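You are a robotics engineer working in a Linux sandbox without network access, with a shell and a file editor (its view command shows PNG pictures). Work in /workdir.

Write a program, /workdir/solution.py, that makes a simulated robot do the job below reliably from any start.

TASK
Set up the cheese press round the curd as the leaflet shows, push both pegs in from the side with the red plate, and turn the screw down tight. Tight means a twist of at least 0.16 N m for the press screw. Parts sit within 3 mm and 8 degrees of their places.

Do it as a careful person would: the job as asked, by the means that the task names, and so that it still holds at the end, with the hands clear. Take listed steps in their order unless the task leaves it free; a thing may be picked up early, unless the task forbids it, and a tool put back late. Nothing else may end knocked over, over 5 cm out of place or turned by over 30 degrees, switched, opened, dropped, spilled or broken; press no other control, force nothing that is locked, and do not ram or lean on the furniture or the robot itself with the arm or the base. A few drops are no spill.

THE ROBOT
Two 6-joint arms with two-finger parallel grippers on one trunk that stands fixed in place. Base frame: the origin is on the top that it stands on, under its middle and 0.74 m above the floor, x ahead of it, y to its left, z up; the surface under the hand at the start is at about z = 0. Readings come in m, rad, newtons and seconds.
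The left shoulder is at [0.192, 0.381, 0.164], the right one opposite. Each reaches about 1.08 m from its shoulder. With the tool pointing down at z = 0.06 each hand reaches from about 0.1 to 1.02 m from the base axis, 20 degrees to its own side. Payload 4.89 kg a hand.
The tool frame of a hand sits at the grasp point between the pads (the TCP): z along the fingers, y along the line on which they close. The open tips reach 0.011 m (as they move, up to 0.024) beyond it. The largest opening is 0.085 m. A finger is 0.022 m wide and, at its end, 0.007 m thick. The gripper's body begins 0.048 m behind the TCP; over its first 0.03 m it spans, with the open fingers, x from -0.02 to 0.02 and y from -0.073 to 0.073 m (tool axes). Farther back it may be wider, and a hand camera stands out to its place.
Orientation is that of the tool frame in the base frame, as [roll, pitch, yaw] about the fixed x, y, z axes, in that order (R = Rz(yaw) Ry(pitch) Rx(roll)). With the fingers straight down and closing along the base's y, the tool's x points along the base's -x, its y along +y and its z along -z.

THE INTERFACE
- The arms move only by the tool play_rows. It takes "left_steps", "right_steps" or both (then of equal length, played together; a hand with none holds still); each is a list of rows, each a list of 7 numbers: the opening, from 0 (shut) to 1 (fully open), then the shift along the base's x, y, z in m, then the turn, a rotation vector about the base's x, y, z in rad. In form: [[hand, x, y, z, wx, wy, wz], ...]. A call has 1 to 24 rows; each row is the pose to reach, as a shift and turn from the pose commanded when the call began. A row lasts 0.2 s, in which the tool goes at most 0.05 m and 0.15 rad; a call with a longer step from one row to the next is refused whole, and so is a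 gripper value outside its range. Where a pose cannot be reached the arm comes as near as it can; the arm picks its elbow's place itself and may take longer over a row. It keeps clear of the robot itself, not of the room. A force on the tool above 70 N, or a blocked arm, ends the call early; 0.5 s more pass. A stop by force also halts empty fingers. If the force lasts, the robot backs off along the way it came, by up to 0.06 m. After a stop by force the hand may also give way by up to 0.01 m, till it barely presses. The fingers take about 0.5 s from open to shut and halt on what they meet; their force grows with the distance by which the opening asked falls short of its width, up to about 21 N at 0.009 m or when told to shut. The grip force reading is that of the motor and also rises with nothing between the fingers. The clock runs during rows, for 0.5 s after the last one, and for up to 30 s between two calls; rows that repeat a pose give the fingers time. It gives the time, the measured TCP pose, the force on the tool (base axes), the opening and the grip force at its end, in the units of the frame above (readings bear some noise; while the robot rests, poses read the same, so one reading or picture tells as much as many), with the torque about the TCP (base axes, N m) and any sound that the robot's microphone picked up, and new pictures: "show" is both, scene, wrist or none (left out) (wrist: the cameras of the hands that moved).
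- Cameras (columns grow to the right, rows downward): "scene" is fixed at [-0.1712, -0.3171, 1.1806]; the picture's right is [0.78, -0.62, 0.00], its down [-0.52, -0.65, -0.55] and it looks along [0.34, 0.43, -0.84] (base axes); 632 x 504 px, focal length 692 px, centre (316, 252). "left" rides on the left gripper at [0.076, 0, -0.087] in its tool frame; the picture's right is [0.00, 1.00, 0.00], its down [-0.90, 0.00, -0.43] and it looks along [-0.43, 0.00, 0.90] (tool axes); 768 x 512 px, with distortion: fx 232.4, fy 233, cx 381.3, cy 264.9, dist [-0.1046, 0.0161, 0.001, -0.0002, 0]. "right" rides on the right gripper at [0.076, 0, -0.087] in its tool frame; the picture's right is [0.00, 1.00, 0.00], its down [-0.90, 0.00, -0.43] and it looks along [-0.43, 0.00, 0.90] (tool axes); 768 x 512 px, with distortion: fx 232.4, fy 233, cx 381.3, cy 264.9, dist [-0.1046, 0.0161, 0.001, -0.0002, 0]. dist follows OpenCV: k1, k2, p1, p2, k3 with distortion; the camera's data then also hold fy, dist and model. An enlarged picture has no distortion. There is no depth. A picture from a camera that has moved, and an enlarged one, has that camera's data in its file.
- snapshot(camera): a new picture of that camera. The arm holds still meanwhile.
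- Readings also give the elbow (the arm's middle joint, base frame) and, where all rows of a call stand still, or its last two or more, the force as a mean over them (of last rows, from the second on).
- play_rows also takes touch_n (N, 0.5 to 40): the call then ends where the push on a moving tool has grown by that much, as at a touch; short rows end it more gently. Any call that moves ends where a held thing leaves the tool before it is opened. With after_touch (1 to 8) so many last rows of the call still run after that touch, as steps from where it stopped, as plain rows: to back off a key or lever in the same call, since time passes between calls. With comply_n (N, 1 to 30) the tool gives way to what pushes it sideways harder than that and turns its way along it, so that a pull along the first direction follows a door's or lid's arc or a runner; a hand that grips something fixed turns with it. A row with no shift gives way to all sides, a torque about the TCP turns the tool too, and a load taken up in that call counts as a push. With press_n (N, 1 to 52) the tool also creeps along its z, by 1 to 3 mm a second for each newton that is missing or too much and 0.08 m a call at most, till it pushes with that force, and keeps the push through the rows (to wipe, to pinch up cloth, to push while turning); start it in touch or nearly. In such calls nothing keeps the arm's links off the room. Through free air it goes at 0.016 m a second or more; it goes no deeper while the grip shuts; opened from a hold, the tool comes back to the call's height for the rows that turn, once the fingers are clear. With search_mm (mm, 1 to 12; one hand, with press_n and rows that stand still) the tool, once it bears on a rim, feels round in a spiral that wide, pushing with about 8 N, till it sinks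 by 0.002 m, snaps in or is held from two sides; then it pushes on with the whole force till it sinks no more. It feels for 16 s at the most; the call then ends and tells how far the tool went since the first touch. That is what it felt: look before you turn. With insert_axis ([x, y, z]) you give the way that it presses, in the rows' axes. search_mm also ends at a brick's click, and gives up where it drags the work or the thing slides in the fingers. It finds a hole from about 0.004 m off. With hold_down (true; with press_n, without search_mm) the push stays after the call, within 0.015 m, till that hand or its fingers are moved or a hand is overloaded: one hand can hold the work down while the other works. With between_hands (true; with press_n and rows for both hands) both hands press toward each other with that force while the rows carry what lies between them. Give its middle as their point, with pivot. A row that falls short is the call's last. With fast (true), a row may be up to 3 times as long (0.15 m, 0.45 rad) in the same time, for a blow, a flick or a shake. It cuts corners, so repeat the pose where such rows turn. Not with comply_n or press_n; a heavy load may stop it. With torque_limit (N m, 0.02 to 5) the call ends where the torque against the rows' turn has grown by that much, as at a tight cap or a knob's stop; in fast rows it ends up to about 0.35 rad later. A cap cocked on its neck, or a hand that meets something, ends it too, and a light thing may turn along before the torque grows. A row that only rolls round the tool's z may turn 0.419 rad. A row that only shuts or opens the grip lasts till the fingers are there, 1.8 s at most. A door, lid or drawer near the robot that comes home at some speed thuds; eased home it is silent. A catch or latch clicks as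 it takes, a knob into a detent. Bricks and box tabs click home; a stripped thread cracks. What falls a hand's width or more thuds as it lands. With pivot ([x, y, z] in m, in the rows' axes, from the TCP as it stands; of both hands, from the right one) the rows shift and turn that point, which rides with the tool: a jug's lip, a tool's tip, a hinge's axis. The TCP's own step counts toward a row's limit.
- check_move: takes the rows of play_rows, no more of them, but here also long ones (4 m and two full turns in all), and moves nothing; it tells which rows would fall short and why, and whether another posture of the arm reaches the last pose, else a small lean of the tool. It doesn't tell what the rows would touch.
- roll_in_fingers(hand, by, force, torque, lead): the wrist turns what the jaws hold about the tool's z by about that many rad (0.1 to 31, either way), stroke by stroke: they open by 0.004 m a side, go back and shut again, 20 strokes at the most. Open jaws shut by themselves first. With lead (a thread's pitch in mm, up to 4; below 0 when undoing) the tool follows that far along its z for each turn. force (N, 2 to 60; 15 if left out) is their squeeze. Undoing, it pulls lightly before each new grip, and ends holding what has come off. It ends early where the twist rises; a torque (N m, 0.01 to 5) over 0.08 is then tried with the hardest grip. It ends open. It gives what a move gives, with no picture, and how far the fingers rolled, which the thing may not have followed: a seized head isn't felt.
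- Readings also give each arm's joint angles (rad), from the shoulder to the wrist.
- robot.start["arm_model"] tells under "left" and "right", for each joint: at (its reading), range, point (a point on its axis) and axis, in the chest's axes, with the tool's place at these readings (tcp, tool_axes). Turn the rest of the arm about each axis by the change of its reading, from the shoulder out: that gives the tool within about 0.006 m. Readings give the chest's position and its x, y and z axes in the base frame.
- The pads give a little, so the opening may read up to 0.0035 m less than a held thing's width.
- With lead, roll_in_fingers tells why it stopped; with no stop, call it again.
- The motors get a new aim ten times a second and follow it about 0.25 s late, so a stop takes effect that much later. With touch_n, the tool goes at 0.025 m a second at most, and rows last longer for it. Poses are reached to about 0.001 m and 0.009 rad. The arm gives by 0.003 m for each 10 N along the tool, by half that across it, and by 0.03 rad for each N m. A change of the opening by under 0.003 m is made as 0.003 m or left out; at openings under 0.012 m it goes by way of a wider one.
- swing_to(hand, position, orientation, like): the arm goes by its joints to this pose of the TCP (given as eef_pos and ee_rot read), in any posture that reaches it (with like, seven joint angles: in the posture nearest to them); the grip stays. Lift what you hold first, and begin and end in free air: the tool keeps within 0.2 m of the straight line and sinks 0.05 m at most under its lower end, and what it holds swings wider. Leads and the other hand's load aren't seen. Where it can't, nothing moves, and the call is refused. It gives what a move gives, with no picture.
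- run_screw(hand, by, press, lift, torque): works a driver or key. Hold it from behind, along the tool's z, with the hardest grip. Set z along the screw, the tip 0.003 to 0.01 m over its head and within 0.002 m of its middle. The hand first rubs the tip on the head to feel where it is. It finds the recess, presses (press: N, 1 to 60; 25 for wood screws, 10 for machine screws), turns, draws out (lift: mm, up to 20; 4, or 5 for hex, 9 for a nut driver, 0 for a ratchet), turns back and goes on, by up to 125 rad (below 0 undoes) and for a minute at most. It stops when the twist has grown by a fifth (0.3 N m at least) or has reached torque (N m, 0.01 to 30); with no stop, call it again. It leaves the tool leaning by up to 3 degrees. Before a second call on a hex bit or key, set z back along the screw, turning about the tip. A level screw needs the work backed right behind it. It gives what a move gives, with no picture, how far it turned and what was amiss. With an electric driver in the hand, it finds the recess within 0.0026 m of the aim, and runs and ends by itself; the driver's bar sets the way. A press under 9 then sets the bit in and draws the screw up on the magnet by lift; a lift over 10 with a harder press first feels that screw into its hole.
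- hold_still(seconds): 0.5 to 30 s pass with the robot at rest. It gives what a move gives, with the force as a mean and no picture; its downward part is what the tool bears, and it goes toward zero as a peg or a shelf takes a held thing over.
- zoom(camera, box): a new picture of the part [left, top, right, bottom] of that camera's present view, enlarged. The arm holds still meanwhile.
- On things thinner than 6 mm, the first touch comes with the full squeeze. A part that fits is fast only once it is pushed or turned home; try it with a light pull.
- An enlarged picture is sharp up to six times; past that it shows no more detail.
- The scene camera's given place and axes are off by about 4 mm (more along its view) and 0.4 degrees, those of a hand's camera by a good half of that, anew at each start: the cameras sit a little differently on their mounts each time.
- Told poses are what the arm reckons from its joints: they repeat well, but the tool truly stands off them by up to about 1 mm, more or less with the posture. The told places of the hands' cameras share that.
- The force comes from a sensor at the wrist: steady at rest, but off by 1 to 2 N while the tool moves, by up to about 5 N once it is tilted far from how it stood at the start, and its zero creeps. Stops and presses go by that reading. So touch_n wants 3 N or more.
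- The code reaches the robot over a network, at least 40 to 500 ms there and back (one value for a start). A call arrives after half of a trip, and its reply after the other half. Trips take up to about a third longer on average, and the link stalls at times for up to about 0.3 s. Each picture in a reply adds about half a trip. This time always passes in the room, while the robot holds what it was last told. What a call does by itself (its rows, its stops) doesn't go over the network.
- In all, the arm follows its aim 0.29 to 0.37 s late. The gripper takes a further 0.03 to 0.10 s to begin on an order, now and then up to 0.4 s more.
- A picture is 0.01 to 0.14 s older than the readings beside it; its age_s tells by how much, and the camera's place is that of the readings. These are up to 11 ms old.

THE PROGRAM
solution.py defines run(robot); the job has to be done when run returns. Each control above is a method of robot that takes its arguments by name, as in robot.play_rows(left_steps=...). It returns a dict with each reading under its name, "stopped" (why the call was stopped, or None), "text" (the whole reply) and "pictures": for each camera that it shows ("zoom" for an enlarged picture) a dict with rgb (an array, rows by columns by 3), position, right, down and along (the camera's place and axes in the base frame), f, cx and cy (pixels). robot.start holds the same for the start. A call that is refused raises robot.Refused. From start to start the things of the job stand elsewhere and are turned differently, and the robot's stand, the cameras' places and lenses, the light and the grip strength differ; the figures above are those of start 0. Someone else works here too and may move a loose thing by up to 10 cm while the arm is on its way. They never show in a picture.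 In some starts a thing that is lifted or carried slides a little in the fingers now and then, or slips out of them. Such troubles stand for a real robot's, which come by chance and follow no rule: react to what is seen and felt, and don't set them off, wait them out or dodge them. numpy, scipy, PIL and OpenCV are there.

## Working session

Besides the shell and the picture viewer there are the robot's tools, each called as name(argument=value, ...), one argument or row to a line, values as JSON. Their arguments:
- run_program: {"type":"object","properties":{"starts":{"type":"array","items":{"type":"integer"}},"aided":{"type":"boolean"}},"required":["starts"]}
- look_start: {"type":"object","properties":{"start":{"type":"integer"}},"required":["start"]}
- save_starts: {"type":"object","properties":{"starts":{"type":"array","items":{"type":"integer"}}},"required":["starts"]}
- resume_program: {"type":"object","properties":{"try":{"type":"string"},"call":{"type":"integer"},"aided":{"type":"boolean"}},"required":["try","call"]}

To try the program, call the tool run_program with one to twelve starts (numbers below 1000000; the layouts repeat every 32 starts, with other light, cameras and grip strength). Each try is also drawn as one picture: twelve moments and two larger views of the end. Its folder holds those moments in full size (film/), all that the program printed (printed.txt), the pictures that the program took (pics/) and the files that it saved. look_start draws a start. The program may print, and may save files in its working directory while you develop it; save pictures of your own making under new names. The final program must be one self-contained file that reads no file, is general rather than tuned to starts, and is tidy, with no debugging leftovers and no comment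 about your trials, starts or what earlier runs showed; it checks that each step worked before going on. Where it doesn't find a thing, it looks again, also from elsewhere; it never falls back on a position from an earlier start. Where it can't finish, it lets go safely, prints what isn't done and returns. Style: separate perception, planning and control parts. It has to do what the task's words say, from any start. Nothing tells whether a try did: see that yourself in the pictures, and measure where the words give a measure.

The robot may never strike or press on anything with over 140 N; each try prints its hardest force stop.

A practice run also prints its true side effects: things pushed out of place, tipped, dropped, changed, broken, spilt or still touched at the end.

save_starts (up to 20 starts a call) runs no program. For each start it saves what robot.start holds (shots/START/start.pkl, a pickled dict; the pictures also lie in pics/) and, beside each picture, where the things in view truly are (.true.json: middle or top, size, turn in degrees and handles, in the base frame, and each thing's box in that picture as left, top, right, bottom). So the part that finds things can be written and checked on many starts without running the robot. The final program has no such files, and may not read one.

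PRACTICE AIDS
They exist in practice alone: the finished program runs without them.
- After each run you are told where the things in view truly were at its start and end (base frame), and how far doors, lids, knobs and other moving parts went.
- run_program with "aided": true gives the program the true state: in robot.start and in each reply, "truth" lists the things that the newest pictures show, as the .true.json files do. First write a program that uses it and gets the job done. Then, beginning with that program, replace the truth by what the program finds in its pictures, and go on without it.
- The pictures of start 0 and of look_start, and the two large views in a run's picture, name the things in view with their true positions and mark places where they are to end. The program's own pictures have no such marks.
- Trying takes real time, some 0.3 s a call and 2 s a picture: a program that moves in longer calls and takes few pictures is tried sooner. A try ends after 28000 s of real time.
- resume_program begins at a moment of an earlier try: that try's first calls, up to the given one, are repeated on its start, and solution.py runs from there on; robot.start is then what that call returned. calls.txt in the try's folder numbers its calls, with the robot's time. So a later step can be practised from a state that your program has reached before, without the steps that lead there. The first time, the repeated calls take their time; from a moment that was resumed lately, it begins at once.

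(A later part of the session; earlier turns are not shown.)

run_program(
  starts=[383,391,395,396,400,406,407,413],
)

```text
start 383: the program ran to its end; ended at 1094 s after 524 calls; force stops 0; side effects: none; picture: runs/071_start383/film.png
truly, at the start (base frame, m): cheese press base middle [0.38, 0.14, 0.021], turned -111.0 degrees; press post middle [0.281, -0.055, 0.096], turned -55.0 degrees; press post middle [0.343, -0.153, 0.096], turned 64.0 degrees; locking peg middle [0.124, -0.241, 0.006], turned 110.0 degrees; whey dish middle [0.081, 0.221, 0.012], turned -65.0 degrees; drainer middle [0.235, 0.551, 0.009], turned -4.0 degrees; round curd middle [0.416, 0.384, 0.024], turned 119.0 degrees; mould hoop middle [0.257, 0.371, 0.026], turned -113.0 degrees; follower middle [0.21, -0.102, 0.017], turned -91.0 degrees; pressure block middle [0.104, 0.06, 0.013], turned 90.0 degrees; press screw middle [0.547, -0.187, 0.016], turned 132.0 degrees; post holder middle [0.445, -0.14, 0.017], turned -90.0 degrees; leaflet middle [0.604, 0.13, 0.133], turned -92.0 degrees; gingerbread man middle [0.46, -0.345, 0.045], turned -90.0 degrees; curd saucer middle [0.429, 0.377, 0.004], turned -81.0 degrees; yellow lollipop middle [0.355, -0.357, 0.037], turned -90.0 degrees
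truly, at the end (base frame, m): cheese press base middle [0.38, 0.14, 0.021], turned -111.0 degrees; press post middle [0.349, 0.058, 0.107], turned -111.0 degrees; press post middle [0.412, 0.222, 0.107], turned -111.0 degrees; locking peg middle [0.409, 0.223, 0.182], turned -111.0 degrees; whey dish middle [0.381, 0.14, 0.048], turned -41.0 degrees; drainer middle [0.381, 0.139, 0.049], turned -100.0 degrees; round curd middle [0.381, 0.14, 0.063], turned 84.0 degrees; mould hoop middle [0.38, 0.14, 0.071], turned -150.0 degrees; follower middle [0.38, 0.14, 0.097], turned -48.0 degrees; pressure block middle [0.38, 0.14, 0.115], turned 129.0 degrees; cross beam middle [0.381, 0.14, 0.169], turned -111.0 degrees; press screw middle [0.381, 0.14, 0.173], turned 114.0 degrees; garden board middle [0.38, -0.715, 0.011], turned -90.0 degrees; leaflet middle [0.619, -0.715, 0.133], turned -90.0 degrees; sugar stick middle [0.224, -0.715, 0.015], turned 0.0 degrees; door gable middle [0.475, -0.475, 0.059], turned -90.0 degrees
the press is set up, pegged and tight

start 391: the program ran to its end; ended at 1078 s after 522 calls; force stops 0; side effects: none; picture: runs/071_start391/film.png
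truly, at the start (base frame, m): cheese press base middle [0.368, 0.017, 0.021], turned -87.0 degrees; press post middle [0.381, -0.247, 0.096], turned 0.0 degrees; locking peg middle [0.175, -0.217, 0.006], turned -151.0 degrees; press post middle [0.483, -0.071, 0.096], turned 132.0 degrees; locking peg middle [0.315, -0.249, 0.006], turned 56.0 degrees; whey dish middle [0.291, 0.228, 0.012], turned -90.0 degrees; round curd middle [0.438, 0.213, 0.018], turned 53.0 degrees; mould hoop middle [0.3, 0.457, 0.026], turned 136.0 degrees; follower middle [0.335, -0.159, 0.017], turned 17.0 degrees; pressure block middle [0.44, -0.373, 0.013], turned 154.0 degrees; cross beam middle [0.241, -0.07, 0.015], turned 86.0 degrees; press screw middle [0.035, -0.177, 0.016], turned -81.0 degrees; leaflet middle [0.627, 0.066, 0.133], turned -90.0 degrees; gingerbread man middle [0.46, -0.445, 0.045], turned -90.0 degrees; post holder middle [0.445, -0.24, 0.017], turned -90.0 degrees; yellow lollipop middle [0.355, -0.457, 0.037], turned -90.0 degrees
truly, at the end (base frame, m): cheese press base middle [0.368, 0.017, 0.021], turned -87.0 degrees; press post middle [0.373, -0.071, 0.107], turned 93.0 degrees; locking peg middle [0.369, -0.071, 0.182], turned -87.0 degrees; press post middle [0.363, 0.105, 0.107], turned 93.0 degrees; locking peg middle [0.359, 0.104, 0.182], turned -87.0 degrees; whey dish middle [0.368, 0.017, 0.048], turned -101.0 degrees; drainer middle [0.368, 0.017, 0.049], turned -157.0 degrees; round curd middle [0.368, 0.017, 0.063], turned 42.0 degrees; mould hoop middle [0.368, 0.017, 0.071], turned 49.0 degrees; follower middle [0.367, 0.016, 0.097], turned 35.0 degrees; pressure block middle [0.367, 0.016, 0.115], turned 172.0 degrees; cross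 beam middle [0.368, 0.017, 0.169], turned 93.0 degrees; press screw middle [0.368, 0.017, 0.173], turned -154.0 degrees; door gable middle [0.475, -0.575, 0.059], turned -90.0 degrees; side wall middle [0.375, -0.575, 0.038], turned -90.0 degrees; garden board middle [0.38, -0.815, 0.011], turned -90.0 degrees
the press is set up, pegged and tight

start 395: the program ran to its end; ended at 1316 s after 582 calls; force stops 0; side effects: none; picture: runs/071_start395/film.png
truly, at the start (base frame, m): cheese press base middle [0.379, 0.006, 0.021], turned -87.0 degrees; press post middle [0.597, -0.195, 0.096], turned 55.0 degrees; locking peg middle [0.334, -0.168, 0.006], turned 30.0 degrees; press post middle [0.518, -0.251, 0.096], turned -2.0 degrees; locking peg middle [0.172, -0.354, 0.006], turned 21.0 degrees; whey dish middle [0.228, 0.267, 0.012], turned 82.0 degrees; round curd middle [0.368, 0.247, 0.018], turned 173.0 degrees; mould hoop middle [0.454, 0.202, 0.026], turned -12.0 degrees; follower middle [0.117, -0.114, 0.017], turned -76.0 degrees; pressure block middle [0.347, -0.267, 0.013], turned 120.0 degrees; cross beam middle [0.234, 0.016, 0.015], turned -70.0 degrees; press screw middle [0.245, -0.252, 0.016], turned 168.0 degrees; leaflet middle [0.619, 0.055, 0.133], turned -90.0 degrees; post holder middle [0.445, -0.24, 0.017], turned -90.0 degrees; gingerbread man middle [0.46, -0.445, 0.045], turned -90.0 degrees; yellow lollipop middle [0.355, -0.457, 0.037], turned -90.0 degrees
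truly, at the end (base frame, m): cheese press base middle [0.379, 0.006, 0.021], turned -87.0 degrees; press post middle [0.374, 0.094, 0.107], turned 93.0 degrees; locking peg middle [0.379, -0.082, 0.182], turned -87.0 degrees; press post middle [0.383, -0.082, 0.107], turned 93.0 degrees; locking peg middle [0.371, 0.094, 0.182], turned -87.0 degrees; whey dish middle [0.379, 0.006, 0.048], turned 85.0 degrees; drainer middle [0.379, 0.005, 0.049], turned 89.0 degrees; round curd middle [0.379, 0.006, 0.063], turned 146.0 degrees; mould hoop middle [0.379, 0.006, 0.071], turned -39.0 degrees; follower middle [0.379, 0.006, 0.097], turned -43.0 degrees; pressure block middle [0.379, 0.006, 0.115], turned 138.0 degrees; cross beam middle [0.379, 0.006, 0.169], turned -87.0 degrees; press screw middle [0.379, 0.006, 0.173], turned 167.0 degrees; door gable middle [0.475, -0.575, 0.059], turned -90.0 degrees; side wall middle [0.375, -0.575, 0.038], turned -90.0 degrees; garden board middle [0.38, -0.815, 0.011], turned -90.0 degrees
trouble: the left arm could not go all the way
trouble: the left arm could not go all the way
trouble: the left arm stopped short of the peg
trouble: the left arm could not go all the way
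trouble: the left arm could not go all the way
the press is set up, pegged and tight

start 396: the program ran to its end; ended at 1737 s after 701 calls; force stops 0; side effects: none; picture: runs/071_start396/film.png
truly, at the start (base frame, m): cheese press base middle [0.382, -0.046, 0.021], turned -98.0 degrees; press post middle [0.088, -0.11, 0.096], turned 8.0 degrees; locking peg middle [0.54, -0.316, 0.006], turned 103.0 degrees; press post middle [0.23, -0.175, 0.015], turned 51.0 degrees; locking peg middle [0.24, -0.125, 0.007], turned -179.0 degrees; whey dish middle [0.263, 0.215, 0.012], turned -84.0 degrees; drainer middle [0.28, 0.389, 0.009], turned -116.0 degrees; round curd middle [0.458, 0.225, 0.018], turned -69.0 degrees; mould hoop middle [0.426, 0.131, 0.026], turned -4.0 degrees; follower middle [0.045, -0.297, 0.017], turned -3.0 degrees; pressure block middle [0.235, -0.037, 0.013], turned 119.0 degrees; cross beam middle [0.162, 0.096, 0.015], turned -92.0 degrees; press screw middle [0.165, -0.184, 0.016], turned 5.0 degrees; gingerbread man middle [0.46, -0.495, 0.045], turned -90.0 degrees; leaflet middle [0.619, 0.005, 0.133], turned -90.0 degrees; door gable middle [0.475, -0.625, 0.059], turned -90.0 degrees
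truly, at the end (base frame, m): cheese press base middle [0.382, -0.046, 0.021], turned -98.0 degrees; press post middle [0.37, -0.133, 0.107], turned 82.0 degrees; locking peg middle [0.365, -0.133, 0.182], turned -99.0 degrees; press post middle [0.394, 0.041, 0.107], turned -98.0 degrees; locking peg middle [0.391, 0.041, 0.182], turned -98.0 degrees; whey dish middle [0.382, -0.047, 0.048], turned -92.0 degrees; drainer middle [0.382, -0.046, 0.049], turned 176.0 degrees; round curd middle [0.383, -0.046, 0.063], turned -107.0 degrees; mould hoop middle [0.383, -0.046, 0.071], turned -12.0 degrees; follower middle [0.383, -0.046, 0.097], turned -41.0 degrees; pressure block middle [0.383, -0.046, 0.115], turned 111.0 degrees; cross beam middle [0.382, -0.046, 0.169], turned -98.0 degrees; press screw middle [0.382, -0.046, 0.173], turned 45.0 degrees; door gable middle [0.475, -0.625, 0.059], turned -90.0 degrees; side wall middle [0.375, -0.625, 0.038], turned -90.0 degrees; wall rack middle [0.425, -0.625, 0.009], turned -90.0 degrees
trouble: the right arm stopped short of the follower
trouble: the left arm could not go all the way
trouble: the right arm stopped short of the follower
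trouble: the right arm stopped short of the follower
trouble: the left arm could not go all the way
trouble: the left arm could not go all the way
trouble: the screw would not go into its place
the press is set up, pegged and tight

start 400: the program ran to its end; ended at 1295 s after 542 calls; force stops 0; side effects: none; picture: runs/071_start400/film.png
truly, at the start (base frame, m): cheese press base middle [0.338, 0.012, 0.021], turned -90.0 degrees; press post middle [0.448, -0.06, 0.096], turned -111.0 degrees; locking peg middle [0.39, -0.374, 0.006], turned -120.0 degrees; press post middle [0.287, -0.212, 0.017], turned 65.0 degrees; locking peg middle [0.236, -0.24, 0.006], turned -46.0 degrees; whey dish middle [0.268, 0.229, 0.012], turned -3.0 degrees; drainer middle [0.23, 0.365, 0.009], turned 167.0 degrees; round curd middle [0.555, 0.369, 0.018], turned -115.0 degrees; mould hoop middle [0.45, 0.201, 0.026], turned 102.0 degrees; follower middle [0.188, -0.157, 0.017], turned -12.0 degrees; pressure block middle [0.32, -0.133, 0.013], turned -97.0 degrees; cross beam middle [0.144, 0.013, 0.015], turned 60.0 degrees; press screw middle [0.381, -0.181, 0.016], turned 176.0 degrees; leaflet middle [0.621, 0.046, 0.133], turned -90.0 degrees; post holder middle [0.445, -0.24, 0.017], turned -90.0 degrees; gingerbread man middle [0.46, -0.445, 0.045], turned -90.0 degrees
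truly, at the end (base frame, m): cheese press base middle [0.338, 0.012, 0.021], turned -90.0 degrees; press post middle [0.338, -0.076, 0.107], turned -90.0 degrees; locking peg middle [0.334, -0.076, 0.182], turned -88.0 degrees; press post middle [0.338, 0.1, 0.107], turned -90.0 degrees; locking peg middle [0.334, 0.1, 0.182], turned -90.0 degrees; whey dish middle [0.338, 0.013, 0.048], turned -17.0 degrees; drainer middle [0.337, 0.012, 0.049], turned 122.0 degrees; round curd middle [0.338, 0.012, 0.063], turned -160.0 degrees; mould hoop middle [0.337, 0.013, 0.071], turned 102.0 degrees; follower middle [0.338, 0.013, 0.097], turned 17.0 degrees; pressure block middle [0.338, 0.013, 0.115], turned -83.0 degrees; cross beam middle [0.338, 0.012, 0.169], turned 90.0 degrees; press screw middle [0.338, 0.012, 0.173], turned -125.0 degrees; door gable middle [0.475, -0.575, 0.059], turned -90.0 degrees; side wall middle [0.375, -0.575, 0.038], turned -90.0 degrees; garden board middle [0.38, -0.815, 0.011], turned -90.0 degrees
the press is set up, pegged and tight

start 406: the program ran to its end; ended at 1270 s after 554 calls; force stops 0; side effects: none; picture: runs/071_start406/film.png
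truly, at the start (base frame, m): cheese press base middle [0.377, 0.023, 0.021], turned -3.0 degrees; press post middle [0.32, -0.135, 0.096], turned -57.0 degrees; locking peg middle [0.192, -0.233, 0.006], turned -102.0 degrees; press post middle [0.096, -0.088, 0.014], turned 102.0 degrees; locking peg middle [0.274, -0.27, 0.006], turned -79.0 degrees; whey dish middle [0.264, 0.194, 0.012], turned -79.0 degrees; drainer middle [0.216, 0.382, 0.009], turned -177.0 degrees; round curd middle [0.46, 0.292, 0.021], turned 122.0 degrees; mould hoop middle [0.318, 0.359, 0.026], turned 92.0 degrees; follower middle [0.553, -0.288, 0.017], turned 171.0 degrees; pressure block middle [0.364, -0.347, 0.013], turned -31.0 degrees; cross beam middle [0.182, -0.028, 0.015], turned 97.0 degrees; press screw middle [0.419, -0.128, 0.016], turned 38.0 degrees; leaflet middle [0.616, 0.069, 0.133], turned -90.0 degrees; post holder middle [0.445, -0.29, 0.017], turned -90.0 degrees; curd saucer middle [0.417, 0.232, 0.004], turned -92.0 degrees
truly, at the end (base frame, m): cheese press base middle [0.377, 0.023, 0.021], turned -3.0 degrees; press post middle [0.29, 0.028, 0.107], turned -3.0 degrees; locking peg middle [0.465, 0.014, 0.182], turned -4.0 degrees; press post middle [0.465, 0.018, 0.107], turned -3.0 degrees; locking peg middle [0.289, 0.025, 0.182], turned -3.0 degrees; whey dish middle [0.378, 0.022, 0.048], turned -81.0 degrees; drainer middle [0.378, 0.023, 0.049], turned 135.0 degrees; round curd middle [0.378, 0.023, 0.063], turned 104.0 degrees; mould hoop middle [0.378, 0.023, 0.071], turned 60.0 degrees; follower middle [0.378, 0.023, 0.097], turned -177.0 degrees; pressure block middle [0.378, 0.023, 0.115], turned 25.0 degrees; cross beam middle [0.378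, 0.023, 0.169], turned 177.0 degrees; press screw middle [0.378, 0.023, 0.173], turned 114.0 degrees; door gable middle [0.475, -0.625, 0.059], turned -90.0 degrees; side wall middle [0.375, -0.625, 0.038], turned -90.0 degrees; wall rack middle [0.425, -0.625, 0.009], turned -90.0 degrees
the press is set up, pegged and tight

start 407: the program ran to its end; ended at 1548 s after 693 calls; force stops 0; side effects: none; picture: runs/071_start407/film.png
truly, at the start (base frame, m): cheese press base middle [0.384, -0.051, 0.021], turned -88.0 degrees; press post middle [0.149, -0.105, 0.096], turned 64.0 degrees; locking peg middle [0.33, -0.439, 0.006], turned 139.0 degrees; press post middle [0.538, -0.357, 0.015], turned 84.0 degrees; locking peg middle [0.19, -0.511, 0.006], turned 85.0 degrees; whey dish middle [0.134, 0.041, 0.012], turned -112.0 degrees; drainer middle [0.212, 0.392, 0.009], turned -96.0 degrees; round curd middle [0.532, 0.227, 0.018], turned -31.0 degrees; mould hoop middle [0.31, 0.167, 0.026], turned 64.0 degrees; follower middle [0.173, -0.373, 0.017], turned 22.0 degrees; pressure block middle [0.266, -0.304, 0.013], turned -83.0 degrees; cross beam middle [0.249, -0.022, 0.015], turned -91.0 degrees; press screw middle [0.428, -0.427, 0.016], turned -113.0 degrees; leaflet middle [0.58, -0.077, 0.133], turned -89.0 degrees; gingerbread man middle [0.46, -0.495, 0.045], turned -90.0 degrees; door gable middle [0.475, -0.625, 0.059], turned -90.0 degrees
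truly, at the end (base frame, m): cheese press base middle [0.384, -0.051, 0.021], turned -88.0 degrees; press post middle [0.387, -0.139, 0.107], turned 92.0 degrees; locking peg middle [0.383, -0.14, 0.182], turned 92.0 degrees; press post middle [0.381, 0.037, 0.107], turned 92.0 degrees; locking peg middle [0.378, 0.036, 0.182], turned 92.0 degrees; whey dish middle [0.384, -0.051, 0.048], turned -95.0 degrees; drainer middle [0.383, -0.052, 0.049], turned -151.0 degrees; round curd middle [0.382, -0.052, 0.063], turned -61.0 degrees; mould hoop middle [0.383, -0.052, 0.071], turned 27.0 degrees; follower middle [0.384, -0.053, 0.097], turned 63.0 degrees; pressure block middle [0.384, -0.053, 0.115], turned -63.0 degrees; cross beam middle [0.384, -0.051, 0.169], turned -88.0 degrees; press screw middle [0.384, -0.051, 0.173], turned 21.0 degrees; door gable middle [0.475, -0.625, 0.059], turned -90.0 degrees; side wall middle [0.375, -0.625, 0.038], turned -90.0 degrees; wall rack middle [0.425, -0.625, 0.009], turned -90.0 degrees
trouble: the post slipped out of the right hand
trouble: the post has to be taken another way
trouble: no way was found to take the post where it lay
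trouble: the beam slipped out of the right hand
trouble: the peg does not seem to sit right
the press is set up, pegged and tight

start 413: the program ran to its end; ended at 1380 s after 623 calls; force stops 0; side effects: none; picture: runs/071_start413/film.png
truly, at the start (base frame, m): cheese press base middle [0.355, 0.015, 0.021], turned -90.0 degrees; press post middle [0.088, -0.106, 0.096], turned 39.0 degrees; locking peg middle [0.648, -0.227, 0.006], turned 19.0 degrees; press post middle [0.332, -0.172, 0.015], turned 57.0 degrees; locking peg middle [0.367, -0.148, 0.006], turned 74.0 degrees; whey dish middle [0.269, 0.222, 0.012], turned -92.0 degrees; drainer middle [0.098, 0.253, 0.009], turned -150.0 degrees; round curd middle [0.327, 0.413, 0.018], turned -158.0 degrees; mould hoop middle [0.396, 0.217, 0.026], turned -117.0 degrees; follower middle [0.233, -0.16, 0.017], turned 130.0 degrees; pressure block middle [0.465, -0.012, 0.013], turned -48.0 degrees; cross beam middle [0.181, 0.047, 0.015], turned -133.0 degrees; press screw middle [0.468, -0.353, 0.016], turned -70.0 degrees; leaflet middle [0.619, 0.055, 0.133], turned -90.0 degrees; gingerbread man middle [0.46, -0.445, 0.045], turned -90.0 degrees; door gable middle [0.475, -0.575, 0.059], turned -90.0 degrees
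truly, at the end (base frame, m): cheese press base middle [0.355, 0.015, 0.021], turned -90.0 degrees; press post middle [0.355, -0.073, 0.107], turned 90.0 degrees; locking peg middle [0.351, -0.073, 0.182], turned -90.0 degrees; press post middle [0.355, 0.103, 0.107], turned 90.0 degrees; locking peg middle [0.352, 0.103, 0.182], turned -90.0 degrees; whey dish middle [0.356, 0.015, 0.048], turned -106.0 degrees; drainer middle [0.355, 0.015, 0.049], turned -164.0 degrees; round curd middle [0.355, 0.014, 0.063], turned 143.0 degrees; mould hoop middle [0.355, 0.014, 0.071], turned -147.0 degrees; follower middle [0.355, 0.015, 0.097], turned 144.0 degrees; pressure block middle [0.355, 0.015, 0.115], turned -34.0 degrees; cross beam middle [0.355, 0.015, 0.169], turned -90.0 degrees; press screw middle [0.355, 0.015, 0.173], turned -130.0 degrees; door gable middle [0.475, -0.575, 0.059], turned -90.0 degrees; side wall middle [0.375, -0.575, 0.038], turned -90.0 degrees; garden board middle [0.38, -0.815, 0.011], turned -90.0 degrees
trouble: the drainer has to be taken another way
trouble: the peg slipped out of the right hand
trouble: the screw slipped out of the right hand
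the press is set up, pegged and tight
```

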